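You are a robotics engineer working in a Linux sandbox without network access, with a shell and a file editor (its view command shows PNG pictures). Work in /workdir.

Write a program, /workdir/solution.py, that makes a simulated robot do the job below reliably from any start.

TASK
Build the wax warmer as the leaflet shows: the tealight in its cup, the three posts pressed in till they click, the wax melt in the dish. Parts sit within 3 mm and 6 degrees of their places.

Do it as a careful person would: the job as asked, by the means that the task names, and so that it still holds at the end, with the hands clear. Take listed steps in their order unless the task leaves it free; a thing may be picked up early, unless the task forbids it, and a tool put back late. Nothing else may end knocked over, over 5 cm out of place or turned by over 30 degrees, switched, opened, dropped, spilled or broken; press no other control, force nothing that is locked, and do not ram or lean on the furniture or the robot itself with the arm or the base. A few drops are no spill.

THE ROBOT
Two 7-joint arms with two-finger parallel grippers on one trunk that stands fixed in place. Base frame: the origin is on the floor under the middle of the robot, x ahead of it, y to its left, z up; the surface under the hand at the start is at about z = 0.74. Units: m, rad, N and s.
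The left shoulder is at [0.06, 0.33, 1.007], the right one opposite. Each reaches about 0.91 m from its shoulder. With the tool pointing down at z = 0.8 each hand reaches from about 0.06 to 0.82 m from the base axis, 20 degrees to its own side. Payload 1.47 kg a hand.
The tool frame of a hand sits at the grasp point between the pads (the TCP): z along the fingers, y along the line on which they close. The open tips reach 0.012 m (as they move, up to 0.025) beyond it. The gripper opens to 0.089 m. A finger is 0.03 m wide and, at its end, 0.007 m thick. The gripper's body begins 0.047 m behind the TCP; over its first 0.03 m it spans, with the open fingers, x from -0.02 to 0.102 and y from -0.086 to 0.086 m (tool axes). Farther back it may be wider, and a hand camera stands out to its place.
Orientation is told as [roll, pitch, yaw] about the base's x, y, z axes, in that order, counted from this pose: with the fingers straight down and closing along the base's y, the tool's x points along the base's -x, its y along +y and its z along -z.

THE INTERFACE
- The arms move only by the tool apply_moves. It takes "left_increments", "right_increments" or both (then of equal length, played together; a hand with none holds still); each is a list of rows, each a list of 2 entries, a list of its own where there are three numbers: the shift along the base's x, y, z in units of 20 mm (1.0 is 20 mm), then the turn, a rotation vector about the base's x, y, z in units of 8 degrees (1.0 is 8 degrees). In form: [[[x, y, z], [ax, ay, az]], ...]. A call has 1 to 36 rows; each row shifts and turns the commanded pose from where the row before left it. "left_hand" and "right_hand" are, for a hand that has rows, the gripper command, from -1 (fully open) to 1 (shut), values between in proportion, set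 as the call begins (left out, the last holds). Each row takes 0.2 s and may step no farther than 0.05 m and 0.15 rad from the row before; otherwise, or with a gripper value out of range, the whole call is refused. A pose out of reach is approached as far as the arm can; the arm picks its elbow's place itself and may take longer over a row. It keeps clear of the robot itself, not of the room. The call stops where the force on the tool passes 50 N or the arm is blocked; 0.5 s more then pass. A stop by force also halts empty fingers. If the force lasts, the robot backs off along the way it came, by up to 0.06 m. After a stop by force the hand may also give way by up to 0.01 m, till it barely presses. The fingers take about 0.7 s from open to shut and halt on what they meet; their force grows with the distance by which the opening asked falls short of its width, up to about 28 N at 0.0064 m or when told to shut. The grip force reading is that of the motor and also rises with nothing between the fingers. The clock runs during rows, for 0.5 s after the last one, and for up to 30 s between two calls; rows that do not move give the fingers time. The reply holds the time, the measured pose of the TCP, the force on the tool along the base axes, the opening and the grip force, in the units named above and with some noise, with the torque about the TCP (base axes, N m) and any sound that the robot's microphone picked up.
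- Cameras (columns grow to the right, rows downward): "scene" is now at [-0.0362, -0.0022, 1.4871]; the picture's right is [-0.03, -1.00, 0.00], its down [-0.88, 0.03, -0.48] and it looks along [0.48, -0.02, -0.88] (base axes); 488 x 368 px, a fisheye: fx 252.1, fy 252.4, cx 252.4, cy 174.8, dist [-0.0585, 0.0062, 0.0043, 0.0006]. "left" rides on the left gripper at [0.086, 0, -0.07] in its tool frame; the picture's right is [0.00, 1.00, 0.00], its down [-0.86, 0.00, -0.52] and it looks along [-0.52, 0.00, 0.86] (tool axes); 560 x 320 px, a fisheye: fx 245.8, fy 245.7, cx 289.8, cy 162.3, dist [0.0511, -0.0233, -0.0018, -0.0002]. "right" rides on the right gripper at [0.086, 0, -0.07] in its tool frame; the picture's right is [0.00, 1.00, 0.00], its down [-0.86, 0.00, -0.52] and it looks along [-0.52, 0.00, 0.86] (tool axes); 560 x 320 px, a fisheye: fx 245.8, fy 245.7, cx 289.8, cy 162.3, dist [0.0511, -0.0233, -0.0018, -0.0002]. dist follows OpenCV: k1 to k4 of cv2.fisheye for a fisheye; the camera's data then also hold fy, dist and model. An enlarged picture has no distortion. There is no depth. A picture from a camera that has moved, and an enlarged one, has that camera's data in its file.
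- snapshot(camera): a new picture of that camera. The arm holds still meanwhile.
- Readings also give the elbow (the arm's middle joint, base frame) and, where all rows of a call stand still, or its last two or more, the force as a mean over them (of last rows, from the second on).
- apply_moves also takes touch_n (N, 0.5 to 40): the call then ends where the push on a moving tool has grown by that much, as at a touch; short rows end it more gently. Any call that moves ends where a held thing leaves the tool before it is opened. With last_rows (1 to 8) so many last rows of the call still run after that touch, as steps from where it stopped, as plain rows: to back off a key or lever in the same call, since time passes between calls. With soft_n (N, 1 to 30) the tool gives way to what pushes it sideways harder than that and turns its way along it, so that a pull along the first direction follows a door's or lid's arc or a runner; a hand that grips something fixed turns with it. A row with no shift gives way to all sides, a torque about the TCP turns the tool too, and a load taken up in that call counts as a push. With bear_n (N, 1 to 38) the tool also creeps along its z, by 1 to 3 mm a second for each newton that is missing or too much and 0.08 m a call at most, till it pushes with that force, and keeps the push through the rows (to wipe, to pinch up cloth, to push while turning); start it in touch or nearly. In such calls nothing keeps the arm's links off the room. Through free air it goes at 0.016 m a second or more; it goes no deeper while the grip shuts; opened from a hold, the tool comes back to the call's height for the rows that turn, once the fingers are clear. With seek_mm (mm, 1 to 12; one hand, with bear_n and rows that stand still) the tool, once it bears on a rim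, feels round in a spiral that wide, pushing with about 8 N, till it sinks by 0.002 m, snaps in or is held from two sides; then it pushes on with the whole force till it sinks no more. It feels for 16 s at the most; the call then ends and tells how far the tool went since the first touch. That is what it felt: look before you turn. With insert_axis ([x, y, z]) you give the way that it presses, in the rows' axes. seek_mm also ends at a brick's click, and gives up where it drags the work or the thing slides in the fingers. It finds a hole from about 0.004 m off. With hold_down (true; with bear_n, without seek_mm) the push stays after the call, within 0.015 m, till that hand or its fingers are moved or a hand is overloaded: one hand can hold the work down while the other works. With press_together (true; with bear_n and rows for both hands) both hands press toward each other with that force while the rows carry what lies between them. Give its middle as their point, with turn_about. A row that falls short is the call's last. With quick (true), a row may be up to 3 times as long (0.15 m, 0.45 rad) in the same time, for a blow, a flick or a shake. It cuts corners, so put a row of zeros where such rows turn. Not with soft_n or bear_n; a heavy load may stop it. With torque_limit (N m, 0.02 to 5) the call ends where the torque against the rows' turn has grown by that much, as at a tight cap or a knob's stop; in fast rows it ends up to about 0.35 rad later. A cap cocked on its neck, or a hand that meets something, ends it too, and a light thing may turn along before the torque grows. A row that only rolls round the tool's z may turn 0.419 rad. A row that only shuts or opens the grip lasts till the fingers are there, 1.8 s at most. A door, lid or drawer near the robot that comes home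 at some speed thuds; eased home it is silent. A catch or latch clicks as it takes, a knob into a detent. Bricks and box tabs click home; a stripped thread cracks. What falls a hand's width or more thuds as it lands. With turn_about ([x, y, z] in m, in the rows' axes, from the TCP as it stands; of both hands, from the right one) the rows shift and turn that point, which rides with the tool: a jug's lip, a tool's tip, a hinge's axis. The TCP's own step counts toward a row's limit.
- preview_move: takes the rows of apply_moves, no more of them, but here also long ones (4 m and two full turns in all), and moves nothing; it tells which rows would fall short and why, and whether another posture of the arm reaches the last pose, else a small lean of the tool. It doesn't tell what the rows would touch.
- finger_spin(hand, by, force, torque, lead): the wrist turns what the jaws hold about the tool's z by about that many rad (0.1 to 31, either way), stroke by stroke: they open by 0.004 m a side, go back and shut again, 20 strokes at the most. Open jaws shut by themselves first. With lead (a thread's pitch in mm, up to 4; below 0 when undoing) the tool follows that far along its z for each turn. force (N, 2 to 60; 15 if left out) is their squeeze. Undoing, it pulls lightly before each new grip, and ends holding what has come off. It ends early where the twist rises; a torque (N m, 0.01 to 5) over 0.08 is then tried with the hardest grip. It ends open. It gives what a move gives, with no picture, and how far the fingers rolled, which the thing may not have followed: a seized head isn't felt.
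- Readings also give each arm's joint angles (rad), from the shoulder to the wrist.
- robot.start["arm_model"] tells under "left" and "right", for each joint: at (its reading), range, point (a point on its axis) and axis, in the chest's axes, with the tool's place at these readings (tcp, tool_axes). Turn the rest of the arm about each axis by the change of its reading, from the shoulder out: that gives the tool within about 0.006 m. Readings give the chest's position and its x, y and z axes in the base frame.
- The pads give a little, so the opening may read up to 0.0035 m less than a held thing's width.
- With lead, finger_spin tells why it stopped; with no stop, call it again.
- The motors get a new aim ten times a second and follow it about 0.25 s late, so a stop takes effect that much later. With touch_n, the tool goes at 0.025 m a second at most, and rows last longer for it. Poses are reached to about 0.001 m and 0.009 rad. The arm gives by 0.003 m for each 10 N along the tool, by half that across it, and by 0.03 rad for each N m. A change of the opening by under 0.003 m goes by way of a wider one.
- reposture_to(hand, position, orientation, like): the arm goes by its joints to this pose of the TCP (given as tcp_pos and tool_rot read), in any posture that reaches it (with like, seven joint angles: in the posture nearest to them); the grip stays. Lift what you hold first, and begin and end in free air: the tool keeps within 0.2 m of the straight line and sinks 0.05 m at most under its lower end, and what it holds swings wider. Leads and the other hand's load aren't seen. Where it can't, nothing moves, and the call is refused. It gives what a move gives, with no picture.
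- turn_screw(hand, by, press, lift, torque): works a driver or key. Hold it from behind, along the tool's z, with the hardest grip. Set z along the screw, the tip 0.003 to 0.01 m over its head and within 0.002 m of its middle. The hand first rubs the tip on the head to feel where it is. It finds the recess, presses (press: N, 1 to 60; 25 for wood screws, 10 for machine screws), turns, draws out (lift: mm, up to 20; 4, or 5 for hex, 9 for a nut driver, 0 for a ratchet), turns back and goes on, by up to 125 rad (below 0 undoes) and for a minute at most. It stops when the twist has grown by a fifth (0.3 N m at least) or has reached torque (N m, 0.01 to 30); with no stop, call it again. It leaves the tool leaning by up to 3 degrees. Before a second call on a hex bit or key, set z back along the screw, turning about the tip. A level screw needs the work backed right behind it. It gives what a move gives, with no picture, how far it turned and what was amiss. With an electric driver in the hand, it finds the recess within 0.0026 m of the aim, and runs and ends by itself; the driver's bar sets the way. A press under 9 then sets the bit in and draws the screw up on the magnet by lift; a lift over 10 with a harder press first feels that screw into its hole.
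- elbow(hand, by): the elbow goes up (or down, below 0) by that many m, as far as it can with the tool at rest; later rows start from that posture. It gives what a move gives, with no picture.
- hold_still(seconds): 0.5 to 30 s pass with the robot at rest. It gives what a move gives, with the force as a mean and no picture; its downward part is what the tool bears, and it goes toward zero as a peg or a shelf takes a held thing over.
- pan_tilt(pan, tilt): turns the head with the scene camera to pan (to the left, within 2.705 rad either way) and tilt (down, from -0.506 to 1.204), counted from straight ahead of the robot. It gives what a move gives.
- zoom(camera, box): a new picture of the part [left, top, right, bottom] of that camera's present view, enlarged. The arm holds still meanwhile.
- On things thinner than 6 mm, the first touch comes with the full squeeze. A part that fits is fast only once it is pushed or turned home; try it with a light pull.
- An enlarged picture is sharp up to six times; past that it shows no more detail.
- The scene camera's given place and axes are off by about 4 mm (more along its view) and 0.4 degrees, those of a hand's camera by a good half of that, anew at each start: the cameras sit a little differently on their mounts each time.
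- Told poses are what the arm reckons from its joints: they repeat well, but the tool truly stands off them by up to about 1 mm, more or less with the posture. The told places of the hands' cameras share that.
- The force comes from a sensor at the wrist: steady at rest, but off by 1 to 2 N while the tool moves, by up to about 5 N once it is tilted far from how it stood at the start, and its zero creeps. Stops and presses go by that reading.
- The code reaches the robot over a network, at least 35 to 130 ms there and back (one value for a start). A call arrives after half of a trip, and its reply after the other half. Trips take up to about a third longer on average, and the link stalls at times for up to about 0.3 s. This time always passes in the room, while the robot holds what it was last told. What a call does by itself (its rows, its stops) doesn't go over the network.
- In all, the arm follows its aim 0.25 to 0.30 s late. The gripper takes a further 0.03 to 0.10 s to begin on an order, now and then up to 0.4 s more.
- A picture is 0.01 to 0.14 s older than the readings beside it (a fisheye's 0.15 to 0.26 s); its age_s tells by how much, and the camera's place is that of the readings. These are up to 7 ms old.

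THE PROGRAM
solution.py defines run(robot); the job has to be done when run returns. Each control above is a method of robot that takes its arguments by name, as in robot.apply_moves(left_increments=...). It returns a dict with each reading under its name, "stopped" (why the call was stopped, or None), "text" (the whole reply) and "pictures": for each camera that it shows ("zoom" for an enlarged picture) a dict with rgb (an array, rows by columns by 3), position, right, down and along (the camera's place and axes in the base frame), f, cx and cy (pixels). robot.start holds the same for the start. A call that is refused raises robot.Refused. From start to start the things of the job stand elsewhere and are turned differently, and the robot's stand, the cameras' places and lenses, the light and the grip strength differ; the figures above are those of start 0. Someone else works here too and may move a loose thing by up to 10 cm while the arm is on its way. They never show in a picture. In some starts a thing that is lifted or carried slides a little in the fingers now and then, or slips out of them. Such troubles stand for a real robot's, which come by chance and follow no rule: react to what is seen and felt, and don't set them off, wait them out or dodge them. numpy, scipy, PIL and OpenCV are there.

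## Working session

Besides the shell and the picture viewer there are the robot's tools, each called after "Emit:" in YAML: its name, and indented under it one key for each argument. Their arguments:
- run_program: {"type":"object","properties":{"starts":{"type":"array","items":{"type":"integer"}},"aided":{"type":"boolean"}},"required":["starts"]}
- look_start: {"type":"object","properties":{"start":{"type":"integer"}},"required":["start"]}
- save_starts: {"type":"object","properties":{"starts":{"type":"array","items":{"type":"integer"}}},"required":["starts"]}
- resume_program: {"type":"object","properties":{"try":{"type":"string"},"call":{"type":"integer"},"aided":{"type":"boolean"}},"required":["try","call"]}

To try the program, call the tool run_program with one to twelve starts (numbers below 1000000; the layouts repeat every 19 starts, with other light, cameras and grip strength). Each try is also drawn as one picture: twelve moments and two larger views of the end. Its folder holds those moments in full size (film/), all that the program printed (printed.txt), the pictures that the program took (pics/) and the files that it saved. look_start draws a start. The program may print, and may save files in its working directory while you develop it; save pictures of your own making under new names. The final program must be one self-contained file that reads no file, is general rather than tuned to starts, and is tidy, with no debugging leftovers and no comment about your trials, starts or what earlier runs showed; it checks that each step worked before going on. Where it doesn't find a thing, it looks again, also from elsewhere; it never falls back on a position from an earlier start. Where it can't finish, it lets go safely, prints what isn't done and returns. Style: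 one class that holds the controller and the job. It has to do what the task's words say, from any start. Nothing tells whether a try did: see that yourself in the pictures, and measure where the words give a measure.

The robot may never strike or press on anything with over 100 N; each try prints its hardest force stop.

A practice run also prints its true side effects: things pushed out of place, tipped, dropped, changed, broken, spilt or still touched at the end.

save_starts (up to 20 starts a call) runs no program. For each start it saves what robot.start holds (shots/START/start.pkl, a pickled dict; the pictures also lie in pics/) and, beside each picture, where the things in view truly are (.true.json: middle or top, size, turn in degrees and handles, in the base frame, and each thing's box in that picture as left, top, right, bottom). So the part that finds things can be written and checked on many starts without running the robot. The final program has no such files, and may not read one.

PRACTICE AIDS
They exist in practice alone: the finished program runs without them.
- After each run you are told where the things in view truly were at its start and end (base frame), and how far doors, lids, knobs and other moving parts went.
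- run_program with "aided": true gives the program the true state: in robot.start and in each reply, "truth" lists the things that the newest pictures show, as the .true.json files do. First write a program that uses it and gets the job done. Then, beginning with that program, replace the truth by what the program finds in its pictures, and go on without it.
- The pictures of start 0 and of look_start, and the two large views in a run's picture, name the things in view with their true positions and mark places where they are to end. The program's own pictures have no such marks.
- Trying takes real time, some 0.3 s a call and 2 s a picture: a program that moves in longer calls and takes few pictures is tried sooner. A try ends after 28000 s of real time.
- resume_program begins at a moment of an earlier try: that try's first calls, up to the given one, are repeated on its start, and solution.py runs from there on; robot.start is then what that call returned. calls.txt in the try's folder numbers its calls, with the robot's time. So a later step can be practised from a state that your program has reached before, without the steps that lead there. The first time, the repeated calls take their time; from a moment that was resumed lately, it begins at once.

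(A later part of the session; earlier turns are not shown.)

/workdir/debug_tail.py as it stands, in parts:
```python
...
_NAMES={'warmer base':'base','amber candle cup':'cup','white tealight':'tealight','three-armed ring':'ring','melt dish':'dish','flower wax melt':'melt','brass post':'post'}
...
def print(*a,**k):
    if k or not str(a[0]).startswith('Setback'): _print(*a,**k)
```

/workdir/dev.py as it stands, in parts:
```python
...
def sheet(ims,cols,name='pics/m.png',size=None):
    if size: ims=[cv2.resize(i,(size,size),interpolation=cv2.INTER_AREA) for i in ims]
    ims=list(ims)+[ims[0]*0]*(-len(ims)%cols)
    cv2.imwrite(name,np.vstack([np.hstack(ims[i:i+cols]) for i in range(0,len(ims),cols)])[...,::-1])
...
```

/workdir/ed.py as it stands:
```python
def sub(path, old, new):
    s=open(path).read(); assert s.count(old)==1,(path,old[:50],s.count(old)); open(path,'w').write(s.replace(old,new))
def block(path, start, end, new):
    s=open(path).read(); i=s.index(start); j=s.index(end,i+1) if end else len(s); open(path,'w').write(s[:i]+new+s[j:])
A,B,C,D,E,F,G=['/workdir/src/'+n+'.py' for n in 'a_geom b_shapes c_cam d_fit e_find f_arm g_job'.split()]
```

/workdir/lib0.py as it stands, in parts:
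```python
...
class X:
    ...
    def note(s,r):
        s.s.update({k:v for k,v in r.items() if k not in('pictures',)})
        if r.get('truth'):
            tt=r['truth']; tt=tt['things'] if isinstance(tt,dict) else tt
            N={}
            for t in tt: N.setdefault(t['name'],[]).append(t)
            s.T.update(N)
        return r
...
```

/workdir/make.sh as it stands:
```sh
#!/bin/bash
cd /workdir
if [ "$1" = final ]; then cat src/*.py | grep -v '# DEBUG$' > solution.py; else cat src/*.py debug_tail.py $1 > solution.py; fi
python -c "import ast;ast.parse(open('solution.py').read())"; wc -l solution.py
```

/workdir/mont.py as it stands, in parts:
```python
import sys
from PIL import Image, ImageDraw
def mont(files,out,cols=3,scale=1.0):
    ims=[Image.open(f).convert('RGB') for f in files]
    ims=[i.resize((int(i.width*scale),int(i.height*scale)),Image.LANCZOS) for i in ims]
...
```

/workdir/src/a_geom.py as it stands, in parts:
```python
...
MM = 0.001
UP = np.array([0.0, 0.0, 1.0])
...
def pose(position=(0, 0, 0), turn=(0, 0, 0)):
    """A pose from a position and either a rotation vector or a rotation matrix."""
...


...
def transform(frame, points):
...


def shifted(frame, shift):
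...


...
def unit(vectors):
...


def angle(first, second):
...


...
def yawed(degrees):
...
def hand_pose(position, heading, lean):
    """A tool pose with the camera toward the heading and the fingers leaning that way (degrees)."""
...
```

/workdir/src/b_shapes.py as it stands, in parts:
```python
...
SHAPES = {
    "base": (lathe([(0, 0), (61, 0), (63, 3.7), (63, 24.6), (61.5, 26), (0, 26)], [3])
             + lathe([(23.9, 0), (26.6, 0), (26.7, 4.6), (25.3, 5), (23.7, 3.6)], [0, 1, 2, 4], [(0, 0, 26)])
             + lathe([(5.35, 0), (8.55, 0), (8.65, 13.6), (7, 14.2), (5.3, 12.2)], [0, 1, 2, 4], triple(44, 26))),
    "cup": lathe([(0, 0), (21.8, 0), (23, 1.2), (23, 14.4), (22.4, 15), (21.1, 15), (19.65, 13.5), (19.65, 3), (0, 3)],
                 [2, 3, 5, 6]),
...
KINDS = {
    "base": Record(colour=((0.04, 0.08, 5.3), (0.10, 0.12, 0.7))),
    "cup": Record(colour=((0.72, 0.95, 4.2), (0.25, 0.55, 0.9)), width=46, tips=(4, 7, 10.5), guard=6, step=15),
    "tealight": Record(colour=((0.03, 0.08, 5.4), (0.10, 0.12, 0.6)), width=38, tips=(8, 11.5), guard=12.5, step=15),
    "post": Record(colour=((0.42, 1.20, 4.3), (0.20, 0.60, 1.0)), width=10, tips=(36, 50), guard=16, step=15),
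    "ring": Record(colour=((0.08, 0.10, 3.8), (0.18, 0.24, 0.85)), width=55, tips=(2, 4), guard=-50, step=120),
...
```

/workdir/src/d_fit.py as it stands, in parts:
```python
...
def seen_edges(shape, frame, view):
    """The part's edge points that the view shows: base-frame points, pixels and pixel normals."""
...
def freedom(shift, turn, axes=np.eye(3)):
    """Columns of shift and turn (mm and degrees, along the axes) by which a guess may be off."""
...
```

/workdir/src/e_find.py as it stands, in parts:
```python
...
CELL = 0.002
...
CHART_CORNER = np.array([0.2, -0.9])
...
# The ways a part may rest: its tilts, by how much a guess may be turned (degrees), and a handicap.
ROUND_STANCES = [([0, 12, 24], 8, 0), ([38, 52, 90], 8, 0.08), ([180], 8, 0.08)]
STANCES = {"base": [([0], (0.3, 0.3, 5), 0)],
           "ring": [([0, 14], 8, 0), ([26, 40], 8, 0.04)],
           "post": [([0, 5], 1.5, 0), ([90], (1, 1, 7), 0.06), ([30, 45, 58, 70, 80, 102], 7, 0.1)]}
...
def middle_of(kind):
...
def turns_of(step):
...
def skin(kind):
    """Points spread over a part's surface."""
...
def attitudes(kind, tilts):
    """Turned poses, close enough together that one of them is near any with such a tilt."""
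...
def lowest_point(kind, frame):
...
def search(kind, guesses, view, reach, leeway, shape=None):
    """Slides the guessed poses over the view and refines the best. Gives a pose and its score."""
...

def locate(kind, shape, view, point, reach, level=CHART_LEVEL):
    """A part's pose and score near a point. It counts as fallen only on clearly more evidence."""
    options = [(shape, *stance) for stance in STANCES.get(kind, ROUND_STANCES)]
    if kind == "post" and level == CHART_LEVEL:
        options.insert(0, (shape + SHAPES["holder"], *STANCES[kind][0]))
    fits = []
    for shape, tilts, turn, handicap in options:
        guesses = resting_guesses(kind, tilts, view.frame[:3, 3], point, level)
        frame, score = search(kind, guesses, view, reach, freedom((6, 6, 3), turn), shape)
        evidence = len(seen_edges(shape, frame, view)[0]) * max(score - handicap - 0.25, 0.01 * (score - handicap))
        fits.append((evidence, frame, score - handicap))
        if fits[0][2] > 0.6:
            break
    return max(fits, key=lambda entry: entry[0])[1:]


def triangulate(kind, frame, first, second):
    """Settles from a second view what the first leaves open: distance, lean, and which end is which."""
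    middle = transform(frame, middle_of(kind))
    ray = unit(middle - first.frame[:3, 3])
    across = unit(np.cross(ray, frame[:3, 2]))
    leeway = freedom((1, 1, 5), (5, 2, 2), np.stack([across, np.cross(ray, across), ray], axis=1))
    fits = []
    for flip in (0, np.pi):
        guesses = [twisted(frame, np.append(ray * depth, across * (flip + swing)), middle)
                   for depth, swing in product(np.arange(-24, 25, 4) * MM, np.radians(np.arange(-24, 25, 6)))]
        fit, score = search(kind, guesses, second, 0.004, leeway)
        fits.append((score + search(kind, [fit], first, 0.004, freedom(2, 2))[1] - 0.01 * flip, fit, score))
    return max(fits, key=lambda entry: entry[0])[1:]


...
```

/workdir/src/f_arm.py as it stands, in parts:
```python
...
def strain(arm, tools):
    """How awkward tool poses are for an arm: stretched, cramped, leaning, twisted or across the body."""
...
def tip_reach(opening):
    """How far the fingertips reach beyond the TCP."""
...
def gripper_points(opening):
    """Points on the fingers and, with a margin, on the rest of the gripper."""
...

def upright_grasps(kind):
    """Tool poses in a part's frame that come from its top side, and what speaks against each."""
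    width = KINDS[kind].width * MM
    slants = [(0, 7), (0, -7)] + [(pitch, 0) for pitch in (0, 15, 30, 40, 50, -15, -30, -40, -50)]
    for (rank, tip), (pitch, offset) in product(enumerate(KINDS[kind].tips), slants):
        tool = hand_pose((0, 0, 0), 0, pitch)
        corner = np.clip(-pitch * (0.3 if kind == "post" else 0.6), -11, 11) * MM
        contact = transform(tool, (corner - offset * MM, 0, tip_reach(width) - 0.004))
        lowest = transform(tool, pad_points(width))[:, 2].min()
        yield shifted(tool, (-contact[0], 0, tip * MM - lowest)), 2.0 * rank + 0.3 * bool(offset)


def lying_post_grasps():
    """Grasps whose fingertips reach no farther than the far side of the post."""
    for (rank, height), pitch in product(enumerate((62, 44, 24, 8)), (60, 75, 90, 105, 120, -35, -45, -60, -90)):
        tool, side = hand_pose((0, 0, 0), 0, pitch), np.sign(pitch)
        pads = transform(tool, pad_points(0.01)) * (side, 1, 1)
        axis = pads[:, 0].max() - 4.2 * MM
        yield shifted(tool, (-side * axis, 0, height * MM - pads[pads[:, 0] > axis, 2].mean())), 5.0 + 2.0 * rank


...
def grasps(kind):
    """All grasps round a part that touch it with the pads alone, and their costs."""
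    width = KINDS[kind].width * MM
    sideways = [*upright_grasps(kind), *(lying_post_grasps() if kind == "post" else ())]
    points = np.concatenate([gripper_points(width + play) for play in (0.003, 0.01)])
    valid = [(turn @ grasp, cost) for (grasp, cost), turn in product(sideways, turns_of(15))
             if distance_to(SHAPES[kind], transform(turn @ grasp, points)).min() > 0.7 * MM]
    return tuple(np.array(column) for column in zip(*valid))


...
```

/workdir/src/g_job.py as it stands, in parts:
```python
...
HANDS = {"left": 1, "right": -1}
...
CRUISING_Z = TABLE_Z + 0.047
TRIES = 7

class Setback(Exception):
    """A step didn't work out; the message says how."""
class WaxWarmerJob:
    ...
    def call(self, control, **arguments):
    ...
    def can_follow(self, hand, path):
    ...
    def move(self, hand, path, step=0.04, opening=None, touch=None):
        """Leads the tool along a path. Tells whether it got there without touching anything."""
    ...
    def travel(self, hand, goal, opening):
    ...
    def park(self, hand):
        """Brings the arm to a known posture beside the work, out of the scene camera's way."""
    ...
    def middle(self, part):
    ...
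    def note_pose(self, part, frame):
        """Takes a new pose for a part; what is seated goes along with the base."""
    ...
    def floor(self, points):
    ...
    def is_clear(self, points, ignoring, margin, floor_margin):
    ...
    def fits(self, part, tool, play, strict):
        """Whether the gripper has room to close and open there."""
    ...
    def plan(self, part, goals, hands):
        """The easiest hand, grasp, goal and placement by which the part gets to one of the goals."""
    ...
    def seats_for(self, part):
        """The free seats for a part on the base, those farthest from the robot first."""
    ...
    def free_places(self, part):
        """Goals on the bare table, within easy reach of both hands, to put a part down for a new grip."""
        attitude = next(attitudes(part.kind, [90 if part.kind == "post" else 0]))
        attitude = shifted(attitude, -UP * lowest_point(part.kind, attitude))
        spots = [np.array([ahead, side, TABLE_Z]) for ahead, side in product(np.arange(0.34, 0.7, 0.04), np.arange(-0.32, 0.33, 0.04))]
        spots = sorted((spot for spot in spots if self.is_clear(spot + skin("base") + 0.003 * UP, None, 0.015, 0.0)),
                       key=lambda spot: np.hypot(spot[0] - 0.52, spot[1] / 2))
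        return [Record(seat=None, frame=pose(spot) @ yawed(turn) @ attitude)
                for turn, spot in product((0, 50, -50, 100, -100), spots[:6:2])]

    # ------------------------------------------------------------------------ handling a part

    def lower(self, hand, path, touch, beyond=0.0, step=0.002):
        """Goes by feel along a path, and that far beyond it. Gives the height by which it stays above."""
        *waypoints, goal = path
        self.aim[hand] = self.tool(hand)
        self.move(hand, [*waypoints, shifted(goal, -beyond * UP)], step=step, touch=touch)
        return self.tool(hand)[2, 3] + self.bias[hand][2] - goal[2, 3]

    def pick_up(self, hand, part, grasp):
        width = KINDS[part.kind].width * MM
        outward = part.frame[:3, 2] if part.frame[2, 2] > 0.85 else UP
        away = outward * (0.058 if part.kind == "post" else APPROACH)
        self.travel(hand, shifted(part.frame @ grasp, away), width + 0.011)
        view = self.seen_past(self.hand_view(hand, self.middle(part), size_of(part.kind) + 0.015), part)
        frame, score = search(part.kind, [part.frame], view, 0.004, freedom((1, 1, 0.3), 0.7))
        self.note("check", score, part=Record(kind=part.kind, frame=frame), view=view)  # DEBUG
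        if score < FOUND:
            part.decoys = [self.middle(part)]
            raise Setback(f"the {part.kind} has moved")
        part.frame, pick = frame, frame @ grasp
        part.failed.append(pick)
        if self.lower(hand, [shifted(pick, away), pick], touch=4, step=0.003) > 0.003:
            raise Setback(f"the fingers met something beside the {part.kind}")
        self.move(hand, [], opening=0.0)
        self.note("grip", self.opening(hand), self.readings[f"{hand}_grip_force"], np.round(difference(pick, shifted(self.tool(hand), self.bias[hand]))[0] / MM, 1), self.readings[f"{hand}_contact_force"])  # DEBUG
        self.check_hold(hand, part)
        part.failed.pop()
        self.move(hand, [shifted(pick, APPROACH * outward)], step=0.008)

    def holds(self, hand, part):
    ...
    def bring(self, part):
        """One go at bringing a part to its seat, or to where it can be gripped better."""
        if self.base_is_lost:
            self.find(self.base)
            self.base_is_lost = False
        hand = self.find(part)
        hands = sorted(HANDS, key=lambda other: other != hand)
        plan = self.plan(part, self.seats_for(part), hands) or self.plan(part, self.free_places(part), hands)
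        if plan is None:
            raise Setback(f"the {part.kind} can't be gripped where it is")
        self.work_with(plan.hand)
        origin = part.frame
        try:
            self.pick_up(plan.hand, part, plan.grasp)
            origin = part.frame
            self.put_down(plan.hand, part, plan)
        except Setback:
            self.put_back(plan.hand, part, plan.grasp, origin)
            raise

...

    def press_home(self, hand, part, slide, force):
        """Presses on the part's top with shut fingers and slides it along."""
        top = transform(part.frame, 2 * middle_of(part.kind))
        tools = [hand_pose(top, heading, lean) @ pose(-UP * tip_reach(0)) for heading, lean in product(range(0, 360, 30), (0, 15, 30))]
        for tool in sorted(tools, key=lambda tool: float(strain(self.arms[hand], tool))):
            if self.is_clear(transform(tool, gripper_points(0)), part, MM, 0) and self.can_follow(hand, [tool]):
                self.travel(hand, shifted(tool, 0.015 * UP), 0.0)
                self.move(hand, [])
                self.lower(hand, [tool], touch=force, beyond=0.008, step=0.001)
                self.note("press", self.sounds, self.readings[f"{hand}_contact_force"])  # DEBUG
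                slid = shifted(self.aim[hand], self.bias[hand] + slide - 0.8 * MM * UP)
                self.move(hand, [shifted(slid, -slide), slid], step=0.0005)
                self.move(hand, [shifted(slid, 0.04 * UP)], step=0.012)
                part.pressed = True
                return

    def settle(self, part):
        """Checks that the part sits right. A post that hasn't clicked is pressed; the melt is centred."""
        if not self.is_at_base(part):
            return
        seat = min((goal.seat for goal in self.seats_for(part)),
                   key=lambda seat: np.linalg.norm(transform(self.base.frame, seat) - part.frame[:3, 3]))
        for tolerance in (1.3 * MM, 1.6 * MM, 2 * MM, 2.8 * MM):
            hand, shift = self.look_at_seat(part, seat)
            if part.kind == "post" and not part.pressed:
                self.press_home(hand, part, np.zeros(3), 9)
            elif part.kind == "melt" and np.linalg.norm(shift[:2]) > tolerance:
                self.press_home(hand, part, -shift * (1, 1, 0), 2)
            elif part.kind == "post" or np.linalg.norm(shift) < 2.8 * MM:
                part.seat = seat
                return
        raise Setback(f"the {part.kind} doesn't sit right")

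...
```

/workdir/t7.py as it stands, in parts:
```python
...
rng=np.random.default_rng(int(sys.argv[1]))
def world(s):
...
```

```bash
cd /workdir; ./brief.sh runs/025_* | grep -v "down post" | cut -c1-130 | awk '/^==/{n=0} n++<34'
```

```text
== runs/025_start58 761s c399
95s c35 DROP cup 5 9 [(array([ 25., -94., 7.]), 0)]
97s c37 SETBACK drop
101s c40 seated 0.1 [4.8 1.4 0.6] 8.7 | err [-19.1 95.8 27.3] tilt 8.7 0 v005
101s c40 SETBACK the cup isn't in its seat
104s c42 inspect right cup 0.11 | err [-17.4 98.1 35.8] tilt 20.5 0 v006
180s c82 check 0.036238336560690323 | err [-103.9 2.6 4.1] tilt 15.6 0 v015
182s c84 SETBACK the tealight has moved
212s c103 DROP tealight 20 21 [(array([ 12., -17., 53.]), 0)]
214s c105 SETBACK drop
217s c108 seated 0.3 [4.1 2.8 1.1] 3.5 | err [ -7.5 18.8 -10.2] tilt 3.5 0 v019
217s c108 SETBACK the tealight isn't in its seat
224s c112 second right tealight 0.85 | err [-1.2 0.5 0.1] tilt 0.7 0 v021
464s c240 DROP ring 10 14 [(array([ 14., 110., 10.]), 169)]
466s c242 SETBACK drop
473s c247 seated 0.05977291927890375 [6.5 4.5 0.4] 3.7 | err [ 1.2 -99.7 99.4] tilt 3.6 169 yaw 10.3 v052
473s c247 SETBACK the ring isn't in its seat
495s c249 inspect right ring 0.07873057265373964 | err [ 1.2 -86.1 101.7] tilt 15.9 169 yaw 4.6 v053
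520s c251 inspect right ring 0.3 | err [ -5.3 -105.1 14.1] tilt 6.5 169 yaw 8.5 v054
539s c259 inspect left ring 0.62 | err [0.5 1.1 1.2] tilt 11.4 169 yaw 60.0 v055
544s c262 check 0.69 | err [0.7 0.8 0.9] tilt 11.1 169 yaw -60.0 v056
566s c272 held 0.62 1.11 0,0,0 [-0. 0.1 -0. ] | err [1.1 0.8 0.8] tilt 0.6 179 yaw 59.9 v058
581s c281 seated 0.64 [ 0.2 -0.6 -0.4] 0.4 | err [-0.5 0.1 0. ] tilt 0.4 180 yaw 59.6 v061
606s c298 heard thud
608s c300 DROP dish 13 17 [(array([-42., -69., 23.]), 48)]
609s c302 SETBACK drop
613s c305 seated 0.13 [ 5.5 3.2 -0.7] 5.7 | err [47. 70.6 95.6] tilt 5.8 48 v065
613s c305 SETBACK the dish isn't in its seat
615s c307 inspect right dish 0.13 | err [45.5 70.2 95.1] tilt 7.5 48 v066
619s c309 inspect right dish 0.23 | err [22.2 45.1 25.5] tilt 18.6 48 v067
638s c319 second right dish 0.67 | err [-0.9 0.6 -0.3] tilt 48.0 48 v069
640s c319 plan right True 145 5.4 lean 36 15 cost 2.0
701s c358 DROP melt 16 20 [(array([ 8., -82., 9.]), 0)]
703s c360 SETBACK drop
== runs/025_start59 1107s c549
99s c35 DROP cup 5 8 [(array([-25., -70., 22.]), 54)]
101s c37 SETBACK drop
110s c42 seated 0.12 [ 5. -3.4 3.9] 6.7 | err [31.9 66.2 15.1] tilt 6.7 54 v005
110s c42 SETBACK the cup isn't in its seat
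115s c44 inspect left cup 0.27 | err [-6. 5. 15.9] tilt 57.5 54 v006
124s c48 second right cup 0.73 | err [ 0.1 0.2 -0.2] tilt 54.0 54 v007
125s c48 plan right True 1 5.9 lean 25 30 cost 0.0
195s c88 DROP tealight 11 15 [(array([ 7., -84., 18.]), 22)]
197s c90 SETBACK drop
205s c95 seated 0.23 [ 2.1 -1.4 -0.7] 0.3 | err [-5. 82.5 22.7] tilt 0.3 22 v017
205s c95 SETBACK the tealight isn't in its seat
208s c97 inspect left tealight 0.21 | err [-45.6 109.3 19.9] tilt 1.3 22 v018
226s c105 plan right True 1 6.3 lean 22 0 cost 0.3
249s c120 down False gap 5.1 short 3.8 [0.7, 0.9, 0.0]
475s c240 heard thud
478s c242 DROP ring 8 12 [(array([-66., 7., 27.]), 29)]
480s c244 SETBACK drop
484s c247 seated 0.051518506701256184 [-6.9 5.5 0.5] 3.2 | err [48.7 0.4 83.4] tilt 3.2 29 yaw 3.9 v053
484s c247 SETBACK the ring isn't in its seat
505s c249 inspect left ring 0.14 | err [14.9 17.1 86.1] tilt 25.3 29 yaw -8.8 v054
529s c251 inspect left ring 0.3 | err [ 4.8 -1.4 0.2] tilt 11.9 29 yaw -10.8 v055
540s c253 second left ring 0.22 | err [ 2.4 3.3 -1.1] tilt 22.4 29 yaw -7.1 v056
574s c259 spot ring 0.33 | err [ 33.3 -0.2 116.7] tilt 0.1 29 yaw 6.6
631s c265 second left ring 0.63 | err [ 1. 0.9 -1.2] tilt 29.4 29 yaw 3.9 v058
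632s c265 plan left False 7 10.0 lean 29 0 cost 0.3
658s c278 held 0.26 0.38 -2,0,20 [ 2.1 -3.6 -1.6] | err [ 1.9 -1.4 -3.4] tilt 22.9 30 yaw 2.2 v061
674s c285 held 0.44 1.04 -2,0,12 [0.4 0.1 2.6] | err [ 1.9 -0.6 0.9] tilt 8.5 8 yaw 4.5 v064
693s c294 down False gap 0.0 short 13.7 [-0.2, 0.7, -0.5]
708s c301 down False gap 0.0 short 13.3 [0.6, 0.4, -0.6]
722s c308 down False gap 0.0 short 13.3 [0.0, 0.3, -0.6]
735s c315 held 0.47 0.83 0,3,0 [ 2.3 -0.5 0.7] | err [ 2.7 -1.3 0.7] tilt 29.9 29 yaw 7.6 v075
741s c318 SETBACK the ring doesn't go in
747s c323 seated 0.08229376605721547 [ 2.1 -8. -2. ] 2.9 | err [ 58.6 -16.1 76. ] tilt 2.8 0 yaw 8.8 v078
== runs/025_start61 195s c86
114s c36 DROP cup 13 15 [(array([-26., -38., 42.]), 27)]
117s c38 SETBACK drop
121s c41 seated 0.11 [-3.9 1.9 1.4] 9.1 | err [21.7 40.8 -8.1] tilt 9.1 27 v005
121s c41 SETBACK the cup isn't in its seat
128s c45 second right cup 0.84 | err [ 0.4 -0.9 -0.5] tilt 153.2 27 v007
129s c45 SETBACK the cup can't be gripped where it is
135s c48 seated 0.17 [ 0.2 -4. 0.3] 6.7 | err [27. 33.6 -8.7] tilt 6.7 27 v009
135s c48 SETBACK the cup isn't in its seat
141s c52 second right cup 0.79 | err [ 0.7 -0.7 0.4] tilt 152.8 27 v011
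141s c52 SETBACK the cup can't be gripped where it is
146s c55 seated 0.17 [ 0. -4.2 0.4] 6.8 | err [27. 33.2 -9.1] tilt 6.8 27 v013
146s c55 SETBACK the cup isn't in its seat
153s c59 second right cup 0.79 | err [ 1.9 -0.9 1.3] tilt 152.9 27 v015
153s c59 SETBACK the cup can't be gripped where it is
157s c62 seated 0.17 [-0.1 -4.2 0.5] 6.3 | err [26.8 33.1 -9. ] tilt 6.3 27 v017
157s c62 SETBACK the cup isn't in its seat
164s c66 second right cup 0.79 | err [ 0.5 -0.9 -0. ] tilt 152.9 27 v019
164s c66 SETBACK the cup can't be gripped where it is
169s c69 seated 0.17 [ 0.2 -5.2 0.2] 6.2 | err [26.8 32.8 -8.7] tilt 6.2 27 v021
169s c69 SETBACK the cup isn't in its seat
175s c73 second right cup 0.79 | err [ 0.8 -1.1 0.2] tilt 152.9 27 v023
175s c73 SETBACK the cup can't be gripped where it is
180s c76 seated 0.11 [-4.2 2.1 1.2] 8.8 | err [21.2 40.6 -8.2] tilt 8.8 27 v025
180s c76 SETBACK the cup isn't in its seat
186s c80 second right cup 0.84 | err [ 0.6 -1.2 -0.1] tilt 153.2 27 v027
186s c80 SETBACK the cup can't be gripped where it is
191s c83 seated 0.17 [ 0.1 -4.3 0.6] 6.6 | err [26.8 33.1 -8.7] tilt 6.6 27 v029
191s c83 SETBACK the cup isn't in its seat
195s c86 VERDICT FAIL cu 47.4,9,27 te 215.4,-30,0 ri 204.7,-95,11 di 358.1,-106,3 me 325.4,-118,0 po 258.0,-18,0 po 198.1,-18,0 po
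== runs/025_start64 182s c87
89s c35 DROP cup 10 11 [(array([ -1., -17., 42.]), 24)]
91s c37 SETBACK drop
100s c42 seated 0.29 [ 4.8 -1. 0.4] 6.8 | err [ 6. 16.1 -8. ] tilt 6.8 24 v005
100s c42 SETBACK the cup isn't in its seat
109s c46 second left cup 0.78 | err [-0.7 -0.1 0.4] tilt 156.5 24 v007
109s c46 SETBACK the cup can't be gripped where it is
114s c49 seated 0.29 [ 4.8 -0.8 0.6] 6.7 | err [ 5.9 16.1 -7.4] tilt 6.7 24 v009
114s c49 SETBACK the cup isn't in its seat
123s c53 second left cup 0.77 | err [-0.6 -0.5 0.4] tilt 156.5 24 v011
123s c53 SETBACK the cup can't be gripped where it is
128s c56 seated 0.3 [ 4.9 -0.9 0.5] 6.6 | err [ 6.2 16.1 -7.7] tilt 6.6 24 v013
128s c56 SETBACK the cup isn't in its seat
138s c60 second left cup 0.77 | err [-0.7 -0.2 0.6] tilt 156.5 24 v015
138s c60 SETBACK the cup can't be gripped where it is
143s c63 seated 0.29 [ 4.9 -0.8 0.2] 6.4 | err [ 6.2 16.5 -7.9] tilt 6.4 24 v017
143s c63 SETBACK the cup isn't in its seat
150s c67 second left cup 0.77 | err [-0.8 -0.3 0.3] tilt 156.5 24 v019
150s c67 SETBACK the cup can't be gripped where it is
154s c70 seated 0.29 [ 4.8 -0.8 0.3] 6.7 | err [ 6.2 16.2 -7.8] tilt 6.7 24 v021
154s c70 SETBACK the cup isn't in its seat
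162s c74 second left cup 0.76 | err [-0.9 -0.3 0.1] tilt 156.5 24 v023
162s c74 SETBACK the cup can't be gripped where it is
167s c77 seated 0.3 [ 4.9 -0.8 0.4] 6.5 | err [ 6.1 16.4 -7.8] tilt 6.5 24 v025
167s c77 SETBACK the cup isn't in its seat
174s c81 second left cup 0.77 | err [-0.8 -0.4 0.4] tilt 156.5 24 v027
174s c81 SETBACK the cup can't be gripped where it is
178s c84 seated 0.29 [ 4.7 -0.9 0.5] 6.7 | err [ 6.1 16.1 -7.6] tilt 6.7 24 v029
178s c84 SETBACK the cup isn't in its seat
182s c87 VERDICT FAIL cu 18.1,9,24 te 304.2,-21,0 ri 207.5,-104,0 di 217.6,-107,0 me 247.7,-118,0 po 251.2,-18,0 po 193.1,-18,0 po
== runs/025_start67 783s c365
15s c11 spot base 0.58 | err [-15.3 0.4 0.6] tilt 0.5 0 yaw -0.8
109s c36 DROP cup 7 11 [(array([-89., 14., 7.]), 0)]
112s c38 SETBACK drop
117s c41 seated 0.11 [4.7 0.8 1. ] 8.8 | err [ 95. -12.5 27.9] tilt 8.9 0 v005
117s c41 SETBACK the cup isn't in its seat
121s c43 inspect right cup 0.15 | err [ 80.2 -12.1 37.7] tilt 18.0 0 v006
211s c90 DROP tealight 9 13 [(array([-25., -81., 13.]), 0)]
213s c92 SETBACK drop
216s c95 seated 0.21 [ 3.7 1.8 -0.5] 0.5 | err [28.8 82.6 28.6] tilt 0.5 0 v017
216s c95 SETBACK the tealight isn't in its seat
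220s c97 inspect right tealight 0.24 | err [ 3.3 45.3 32.3] tilt 22.2 0 v018
498s c234 DROP ring 14 16 [(array([-66., 45., 17.]), 35)]
500s c236 SETBACK drop
510s c241 seated 0.057442865724784395 [-8. 0.2 1. ] 6.5 | err [ 47.2 -48.5 92.8] tilt 6.5 35 yaw -4.6 v050
510s c241 SETBACK the ring isn't in its seat
530s c243 inspect right ring 0.15 | err [ 10.8 -41.7 99.2] tilt 27.9 35 yaw 7.9 v051
554s c245 inspect right ring 0.24 | err [14.1 -5.9 22.8] tilt 17.4 35 yaw 9.2 v052
594s c255 second right ring 0.64 | err [-0.6 0. 0.7] tilt 34.3 35 yaw 0.4 v054
664s c293 DROP dish 18 19 [(array([ -3., -90., 17.]), 169)]
666s c295 SETBACK drop
670s c298 seated 0.09645944262766058 [-2.4 1.3 -0.5] 6.0 | err [ 0.7 90. 101.8] tilt 5.9 169 v064
670s c298 SETBACK the dish isn't in its seat
673s c300 inspect right dish 0.12 | err [ -4.6 81.6 106.8] tilt 30.2 169 v065
677s c302 inspect right dish 0.11 | err [-0.9 88.6 28.9] tilt 12.0 169 v066
690s c310 inspect right dish 0.47 | err [-0.3 1.7 3.4] tilt 169.6 169 v067
695s c312 second right dish 0.52 | err [-0.2 0.8 1.7] tilt 171.1 169 v068
695s c312 SETBACK the dish can't be gripped where it is
707s c320 inspect right dish 0.46 | err [-0.6 1.6 3.4] tilt 169.5 169 v069
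711s c322 second right dish 0.5 | err [-0.5 1.1 0.8] tilt 171.3 169 v070
711s c322 SETBACK the dish can't be gripped where it is
723s c330 inspect right dish 0.47 | err [-0.3 1.8 3.6] tilt 169.6 169 v071
728s c332 second right dish 0.51 | err [-0.3 1.2 0.8] tilt 171.3 169 v072
728s c332 SETBACK the dish can't be gripped where it is
== runs/025_start72 891s c403
92s c35 DROP cup 10 14 [(array([-39., -83., 7.]), 0)]
94s c37 SETBACK drop
102s c42 seated 0.13 [ 3.4 -3.2 0.8] 9.3 | err [44.4 79.8 28.4] tilt 9.3 0 v005
102s c42 SETBACK the cup isn't in its seat
106s c44 inspect left cup 0.14 | err [47.7 78.7 39.4] tilt 20.1 0 v006
190s c92 DROP tealight 7 8 [(array([-18., -7., 52.]), 0)]
192s c94 SETBACK drop
195s c97 seated 0.2 [ 4.3 -1.9 0.6] 4.7 | err [23. 5.1 -9.3] tilt 4.6 0 v017
195s c97 SETBACK the tealight isn't in its seat
201s c101 second left tealight 0.8 | err [0.6 1. 1.5] tilt 0.6 0 v019
426s c230 DROP ring 16 18 [(array([-4., 52., 30.]), 6)]
429s c232 SETBACK drop
432s c235 seated 0.07605411211129234 [ 1.6 -5.5 -1.3] 4.4 | err [ 1.9 -46.9 77.6] tilt 4.5 6 yaw 0.0 v050
432s c235 SETBACK the ring isn't in its seat
455s c237 inspect left ring 0.15 | err [ 14.8 -19.9 81.9] tilt 20.8 6 yaw 0.8 v051
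499s c241 second left ring 0.61 | err [1. 0.3 1.3] tilt 5.4 6 yaw -0.1 v053
499s c241 plan left True 1 8.9 lean 45 40 cost 2.0
568s c277 heard thud
570s c279 DROP dish 15 18 [(array([ 18., -74., 24.]), 58)]
572s c281 SETBACK drop
578s c286 seated 0.09733270571053639 [ 0.8 -1.5 1.7] 5.8 | err [-16.9 71.4 97. ] tilt 5.6 58 v063
578s c286 SETBACK the dish isn't in its seat
582s c288 inspect left dish 0.11 | err [-13. 70.9 90.2] tilt 1.0 58 v064
586s c290 inspect left dish 0.12 | err [-27.1 67.3 18.6] tilt 28.4 58 v065
605s c301 second left dish 0.6 | err [0.9 0.3 1. ] tilt 57.6 58 v067
605s c301 plan left True 1 7.0 lean 20 50 cost 0.0
667s c341 DROP melt 17 18 [(array([ -2., -12., 134.]), 45)]
669s c343 SETBACK drop
677s c348 seated 0.21 [ 5.4 -0.3 -0. ] 8.5 | err [ 8.5 11.7 -6.2] tilt 8.3 45 yaw 10.6 v077
677s c348 SETBACK the melt isn't in its seat
679s c350 inspect left melt 0.42 | err [1.1 0.1 4.1] tilt 43.0 45 yaw -3.7 v078
682s c352 second left melt 0.55 | err [1.9 0.8 4.1] tilt 156.2 45 yaw 10.1 v079
683s c352 SETBACK the melt can't be gripped where it is
```

```bash
cd /workdir && grep -v " side \|sidebase\| base " runs/025_start59/log.txt | awk '/DROP melt/{f=1} f' | head -12 | cut -c1-140; ls runs/025_start59/v*jpg | tail -4; python mont.py pics/m.png 4 0.55 $(ls runs/025_start59/v*jpg | tail -4) runs/025_start72/v07[789]* runs/025_start59/v075*
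```

```text
869s c394 DROP melt 20 21 [(array([  5.,  11., 134.]), 134)]
871s c396 SETBACK drop
878s c401 seated 0.32 [ 5.9 10.4 -0.2] 1.8 | err [ 0.8 -0.4 -6.3] tilt 1.9 134 yaw -20.5 v095
878s c401 SETBACK the melt isn't in its seat
880s c403 inspect left melt 0.55 | err [-0.5 -1.3  2.7] tilt 45.1 134 yaw -0.4 v096
887s c407 second right melt 0.57 | err [-0.5 -0.7  0. ] tilt 153.2 134 yaw -10.6 v097
887s c407 SETBACK the melt can't be gripped where it is
894s c412 seated 0.21 [-5.1  2.   0.2] 3.8 | err [-10.4  -8.5  -6. ] tilt 3.9 134 yaw 8.3 v099
894s c412 SETBACK the melt isn't in its seat
896s c414 inspect left melt 0.53 | err [-0.4 -1.1  3.3] tilt 45.3 134 yaw 3.7 v100
902s c418 second right melt 0.66 | err [-2.5 -1.2  3.9] tilt 31.1 134 yaw 4.8 v101
903s c418 plan right True 1 7.0 lean 3 30 cost 0.0
runs/025_start59/v146_base.jpg
runs/025_start59/v147_seated.jpg
runs/025_start59/v148_base.jpg
runs/025_start59/v149_seated.jpg
```

View /workdir/pics/m.png

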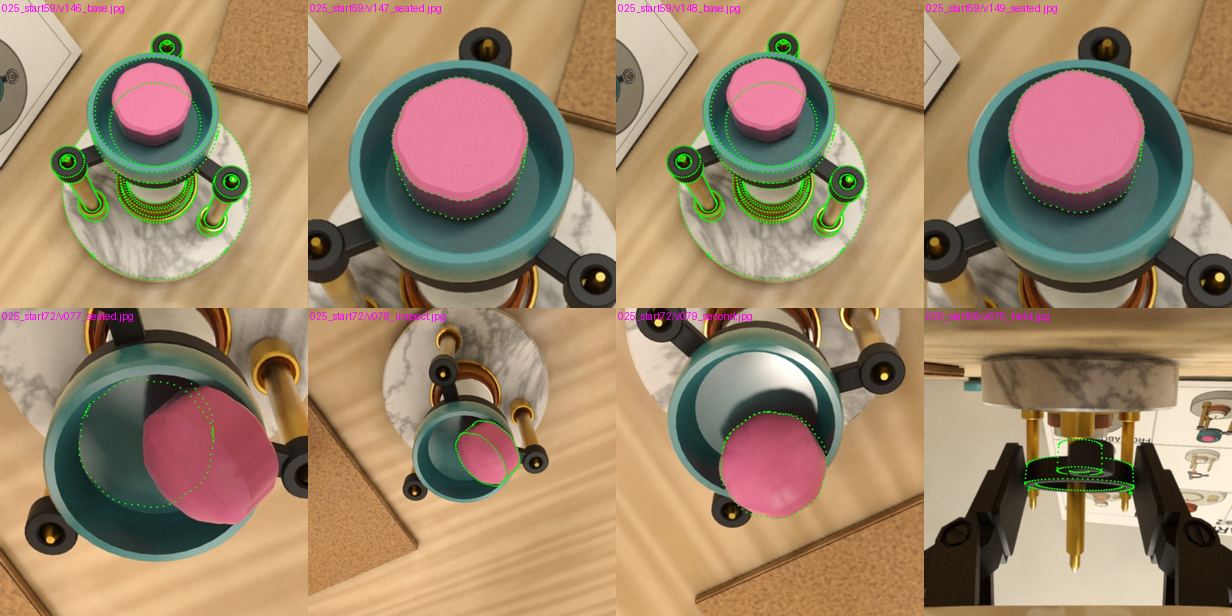

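```bash
cd /workdir && grep -v " side \|sidebase\| base " runs/025_start72/log.txt | awk '/DROP melt/{f=1} f' | sed -n 8,24p | cut -c1-120; cat > t9.py <<'E'
from t7 import *
ims=[]
for s in map(int,sys.argv[2:]):
    J=world(s)
    for p in J.parts[:4]: p.seat=J.seats_for(p)[0].seat
    J.note_pose(J.base,J.base.frame); part=J.parts[4]; n=0
    im=cv2.cvtColor(np.uint8(np.clip((J.relief-0.74)**0.5*480,0,255)),cv2.COLOR_GRAY2RGB)
    def dot(P,col):
        for q in P: i,j=((q[:2]-CHART_CORNER)/CELL).astype(int); im[i,j]=col
    for p in (J.base,*J.parts): dot(transform(p.frame,skin(p.kind)),(0,128,255))
    while n<30:
        c=J.base.frame[:3,3]+(J.holders[1][:3,3]-J.base.frame[:3,3])*rng.uniform(0,1)+rng.normal(0,0.08,3)
        fr=pose(c)@yawed(rng.uniform(0,360))@next(attitudes('post',[90])); fl=J.floor(transform(fr,skin('post'))).max()
        fr=shifted(fr,UP*(fl-lowest_point('post',fr)))
        if fl>0.752 or c[0]>0.82 or not J.is_clear(transform(fr,skin('post'))+MM*UP,part,0,0): continue
        n+=1; part.frame=fr; picks=fr@grasps('post')[0]
        ok=[np.isfinite(strain(J.arms[h],picks)) for h in HANDS]; ok=ok[0]|ok[1]
        fit=sum(J.fits(part,p,0.011,False) for p in picks[ok])
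        good=fit and (J.plan(part,J.free_places(part)[:4],list(HANDS)) or J.plan(part,J.seats_for(part),list(HANDS)))
        if not good: print(s,np.round(c[:2],2),ok.sum(),fit)
        dot(transform(fr,skin('post')),(0,255,0) if good else (255,0,0))
    ims.append(cv2.resize(im[80:380,320:620][::-1,::-1],None,fx=1.4,fy=1.4))
sheet(ims,3)
E
python t9.py 1 12 0 16
```

```text
687s c355 seated 0.23 [ -1.4 -11.6  -0. ] 1.1 | err [ 0.   0.3 -6. ] tilt 1.1 45 yaw -19.0 v081
687s c355 SETBACK the melt isn't in its seat
689s c357 inspect left melt 0.44 | err [0.9 0.5 3.9] tilt 42.9 45 yaw 11.9 v082
693s c359 second left melt 0.62 | err [2.4 2.3 7.4] tilt 23.5 45 yaw 6.5 v083
694s c359 plan left True 1 2.0 lean 24 0 cost 0.0
697s c361 check 0.22 | err [5.4 2.3 7.5] tilt 23.1 45 yaw 6.5 v084
699s c363 SETBACK the melt has moved
702s c366 seated 0.21 [ 5.9 -0.4 -0. ] 5.5 | err [ 8.2 11.6 -6.2] tilt 5.4 45 yaw -19.8 v086
702s c366 SETBACK the melt isn't in its seat
704s c368 inspect left melt 0.44 | err [ 1.5 -1.9  2.4] tilt 21.9 45 yaw 11.5 v087
708s c370 second left melt 0.45 | err [-0.9 -3.5 -0.6] tilt 21.2 45 yaw 11.3 v088
710s c370 plan left False 1 2.0 lean 21 0 cost 0.0
714s c372 check 0.33 | err [ 2.9 -6.2 -0.6] tilt 21.0 45 yaw 11.3 v089
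718s c374 grip 0.02 27.9 [ 0.8 -0.8  5.3] [-1.6, 0.3, 6.9]
722s c376 SETBACK the melt isn't between the fingers
725s c379 seated 0.78 [0.1 5.9 4.2] 0.5 | err [0.3 1.  5.9] tilt 0.6 180 yaw -0.4 v091
725s c379 SETBACK the melt isn't in its seat
12 [ 0.69 -0.09] 171 0
12 [ 0.52 -0.14] 354 0
16 [ 0.79 -0.01] 166 0
16 [ 0.77 -0.1 ] 160 0
16 [ 0.63 -0.11] 311 0
```

View /workdir/pics/m.png

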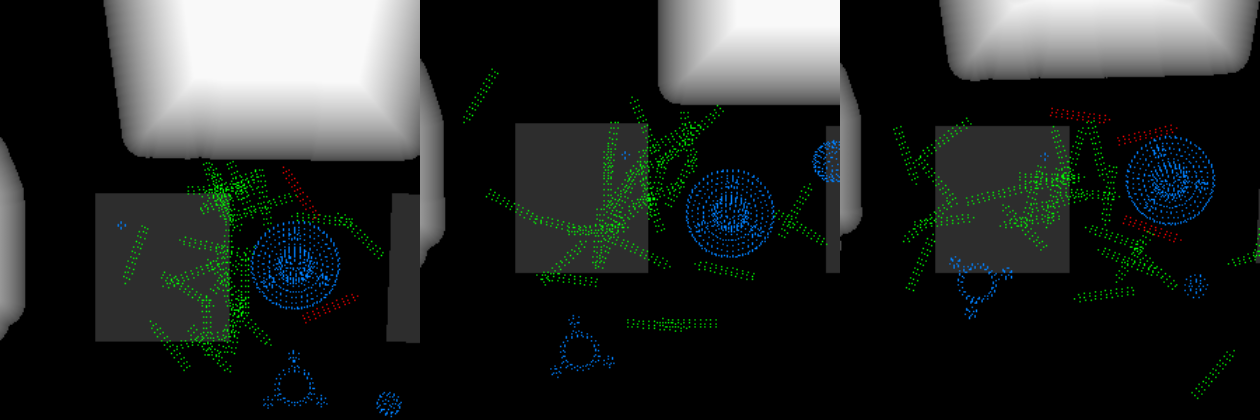

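```bash
cd /workdir && for f in $(grep -l "stopped in row.*left the tool\|isn't between" runs/0[12]*/log.txt); do echo $f; grep -v " side \|sidebase" $f | grep -B1 "stopped in row.*left the tool\|isn't between" | cut -c1-90 | head -6; done 2>/dev/null | head -50; ls -d runs/01[6-9]* runs/02* | wc -l
```

```text
runs/017_start17/log.txt
110s c64 grip 0.0377 26.7 [-0.2  0.1 -0.4]
115s c68 SETBACK stopped in row 8 (right hand): the held thing left the tool; the commande
runs/018_start2/log.txt
350s c207 grip 0.0328 28.0 [ 0.3 -0.2  0.4]
359s c211 SETBACK stopped in row 14 (right hand): the held thing left the tool; the comman
runs/021_start12/log.txt
415s c187 trace brass post [ 56. -36.  62.] 0 [ 0.503 -0.081  0.874] 13 [1.0, -0.4, 1.3] [
417s c189 SETBACK stopped in row 8 (right hand): the held thing left the tool; the command
runs/022_start5/log.txt
187s c100 grip 0.0099 27.8 [-0.2 -0.2  0.1] [0.0, -0.3, 0.0]
196s c105 SETBACK stopped in row 12 (left hand): the held thing left the tool; the command
--
413s c182 grip 0.0099 27.6 [0.8 0.2 0.3] [-0.7, 0.0, 0.2]
422s c187 SETBACK stopped in row 1 (left hand): the held thing left the tool; the commande
runs/024_start37/log.txt
683s c228 grip 0.0542 20.3 [0.1 0.1 0.7] [-0.2, 0.2, -0.6]
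691s c232 SETBACK stopped in row 6 (right hand): the held thing left the tool; the command
runs/025_start59/log.txt
929s c435 grip 0.0 22.6 [ 0.1 -0.6  0.8] [0.4, 0.0, -1.0]
933s c437 SETBACK the melt isn't between the fingers
runs/025_start72/log.txt
718s c374 grip 0.02 27.9 [ 0.8 -0.8  5.3] [-1.6, 0.3, 6.9]
722s c376 SETBACK the melt isn't between the fingers
42
```

```bash
cd /workdir && cp -r src old/src_025 && python - <<'E'
from ed import *
# evidence shared by locate and triangulate
sub(E,'''def locate(kind, shape''','''def evidence(shape, frame, view, score):
    """How much of a view a pose explains: more edges found count for more."""
    return len(seen_edges(shape, frame, view)[0]) * max(score - 0.25, 0.01 * score)


def locate(kind, shape''')
sub(E,'''        evidence = len(seen_edges(shape, frame, view)[0]) * max(score - handicap - 0.25, 0.01 * (score - handicap))
        fits.append((evidence, frame, score - handicap))
''','''        fits.append((evidence(shape, frame, view, score - handicap), frame, score - handicap))
''')
sub(E,'''        fits.append((score + search(kind, [fit], first, 0.004, freedom(2, 2))[1] - 0.01 * flip, fit, score))
''','''        refit, rescore = search(kind, [fit], first, 0.004, freedom(2, 2))
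        total = evidence(SHAPES[kind], fit, second, score) + evidence(SHAPES[kind], refit, first, rescore)
        fits.append((total * (1 - 0.01 * flip) * (0.8 if fit[2, 2] < -0.3 else 1), fit, score))
''')
sub(E,"([180], 8, 0.08)]","([150, 166, 180], 8, 0.08)]")
sub(E,'''"ring": [([0, 14], 8, 0), ([26, 40], 8, 0.04)],''','''"ring": [([0, 13], 8, 0), ([23, 32, 42], 8, 0.04)],''')
sub(F,'''def upright_grasps(kind):''','''def upright_grasps(kind, tips):''')
sub(F,"product(enumerate(KINDS[kind].tips), slants)","product(enumerate(tips), slants)")
sub(F,'''def lying_post_grasps():''','''def overturned_grasps(kind):
    overturn = pose(2 * middle_of(kind), (np.pi, 0, 0))
    return [(overturn @ grasp, cost + 6.0) for grasp, cost in upright_grasps(kind, (5, 9, 14))]


def lying_post_grasps():''')
sub(F,'''    sideways = [*upright_grasps(kind), *(lying_post_grasps() if kind == "post" else ())]
''','''    sideways = [*upright_grasps(kind, KINDS[kind].tips),
                *(lying_post_grasps() if kind == "post" else overturned_grasps(kind))]
''')
sub(G,'''        attitude = next(attitudes(part.kind, [90 if part.kind == "post" else 0]))
''','''        tilt = -90 if part.kind == "post" else 90 if part.frame[2, 2] < -0.3 else 0
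        attitude = pose(turn=(0, np.radians(tilt), 0)) @ pose(-middle_of(part.kind))
''')
sub(G,'''    # ------------------------------------------------------------------------ handling a part
''','''    def way_out(self, part):
        """The free slide that leaves the most room to grip a part. A lying post only slides lengthwise."""
        points, picks = transform(part.frame, skin(part.kind)), part.frame @ grasps(part.kind)[0]

        def room(slide):
            swept = np.concatenate([points + share * slide for share in (0.3, 0.6, 1)])
            return (self.is_clear(swept + 0.003 * UP, part, -0.002, 0.0),
                    sum(self.fits(part, shifted(pick, slide), 0.011, True) for pick in picks if pick[2, 2] < -0.8))

        turns = turns_of(180 if part.kind == "post" else 45)[:, :3, :3]
        return max(turns @ unit(part.frame[:3, 2] * (1, 1, 0)) * 0.045, key=room)

    # ------------------------------------------------------------------------ handling a part
''')
sub(G,'''        hands = sorted(HANDS, key=lambda other: other != hand)
        plan = self.plan(part, self.seats_for(part), hands) or self.plan(part, self.free_places(part), hands)
        if plan is None:
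            raise Setback(f"the {part.kind} can't be gripped where it is")
''','''        seats = self.seats_for(part)
        astray = transform(self.base.frame, seats[0].seat + middle_of(part.kind)) - self.middle(part)
        if part.kind == "melt" and np.linalg.norm(astray) < 0.025 and not part.pressed:
            return self.press(hand, part, astray * (1, 1, 0), 3)
        hands = sorted(HANDS, key=lambda other: other != hand)
        plan = self.plan(part, seats, hands) or self.plan(part, self.free_places(part), hands)
        if plan is None:
            return self.press(hand, part, self.way_out(part), 3)
''')
block(G,'    def press_home','    def settle','''    def press(self, hand, part, slide, force):
        """Presses on the part's top with shut fingers and slides it along."""
        top = np.append(self.middle(part)[:2], transform(part.frame, skin(part.kind))[:, 2].max())
        tools = [hand_pose(top, heading, lean) @ pose((0.3 * lean * MM, 0, -tip_reach(0)))
                 for heading, lean in product(range(0, 360, 15), (0, 15, 30, 45))]
        for tool in sorted(tools, key=lambda tool: float(strain(self.arms[hand], tool))):
            points = transform(tool, gripper_points(0))
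            if self.is_clear(np.concatenate([points, points + slide]), part, MM, 0) and self.can_follow(hand, [tool]):
                break
        else:
            raise Setback(f"the fingers can't get at the {part.kind}")
        self.travel(hand, shifted(tool, 0.015 * UP), 0.0)
        self.move(hand, [])
        self.lower(hand, [tool], touch=force, beyond=0.014, step=0.001)
        self.note("press", slide, round(angle(-tool[:3, 2], UP)), self.readings[f"{hand}_contact_force"])  # DEBUG
        start = shifted(self.aim[hand], self.bias[hand] - 0.8 * MM * UP)
        self.move(hand, [start, shifted(start, slide)], step=max(0.5 * MM, np.linalg.norm(slide) / 25), touch=10)
        self.move(hand, [shifted(self.aim[hand], 0.04 * UP)], step=0.012)
        part.frame, part.pressed = shifted(part.frame, slide), True

''')
s=open(G).read().replace('self.press_home(','self.press(').replace('TRIES = 7','TRIES = 9'); open(G,'w').write(s)
E
grep -n "pressed" src/g_job.py
```

```text
31:        self.base, *self.parts = (Record(kind=kind, frame=None, seat=None, pressed=False, decoys=[], failed=[])
517:            part.pressed = "snap" in self.sounds or "click" in self.sounds
518:            if part.pressed or not -0.004 < short < 0.0115:
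520:        return part.pressed
523:        """Lowers the held part onto its goal by feel; a post is pressed till it clicks."""
560:        if part.kind == "melt" and np.linalg.norm(astray) < 0.025 and not part.pressed:
610:        part.frame, part.pressed = shifted(part.frame, slide), True
613:        """Checks that the part sits right. A post that hasn't clicked is pressed; the melt is centred."""
620:            if part.kind == "post" and not part.pressed:
```

```bash
cd /workdir && python - <<'E'
from ed import *
sub(G,'''        part.failed.pop()
''','''        part.failed.pop()
        part.pressed = False
''')
E
cat > h_resume.py <<'E'
_init=WaxWarmerJob.__init__
def _init2(self,robot):
    S=dict(robot.start); S0=_pk.load(open('/workdir/shots/0/start.pkl','rb'))
    if 'arm_model' not in S: S['arm_model']=S0['arm_model']
    S['pictures']=S0['pictures']; robot.start=S
    _init(self,robot)
    for h in HANDS: self.park(h)
    T=self.call('snapshot',camera='scene')['truth']
    t=next(t for t in T if t['name']=='warmer base'); self.base.frame=pose(t['centre'])@yawed(t['yaw']+90)@pose((0,0,-0.02))
    for p in self.parts:
        for g in self.seats_for(p):
            if any(_NAMES.get(t['name'])==p.kind and t['tilt']<3 and np.linalg.norm(transform(self.base.frame,g.seat+middle_of(p.kind))-t['centre'])<(0.014 if p.kind=='ring' else 0.004) for t in T): p.seat=g.seat; break
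    self.note_pose(self.base,self.base.frame); self.note('RESUME',[p.kind for p in self.parts if p.seat is not None])
WaxWarmerJob.__init__=_init2
_inst=WaxWarmerJob.install
WaxWarmerJob.install=lambda s,p:p.seat is not None or _inst(s,p)
E
./make.sh h_resume.py; grep -n "DROP\|can't" runs/022_start12/log.txt | head -5 | cut -c1-150
```

```text
1529 solution.py
40:183s c94 DROP post 8 14 [ 0.629 -0.011  0.892] [([0.702, -0.004, 0.749], 97)]
45:209s c106 SETBACK the post can't be gripped where it is
48:233s c116 SETBACK the post can't be gripped where it is
51:255s c126 SETBACK the post can't be gripped where it is
54:278s c136 SETBACK the post can't be gripped where it is
```

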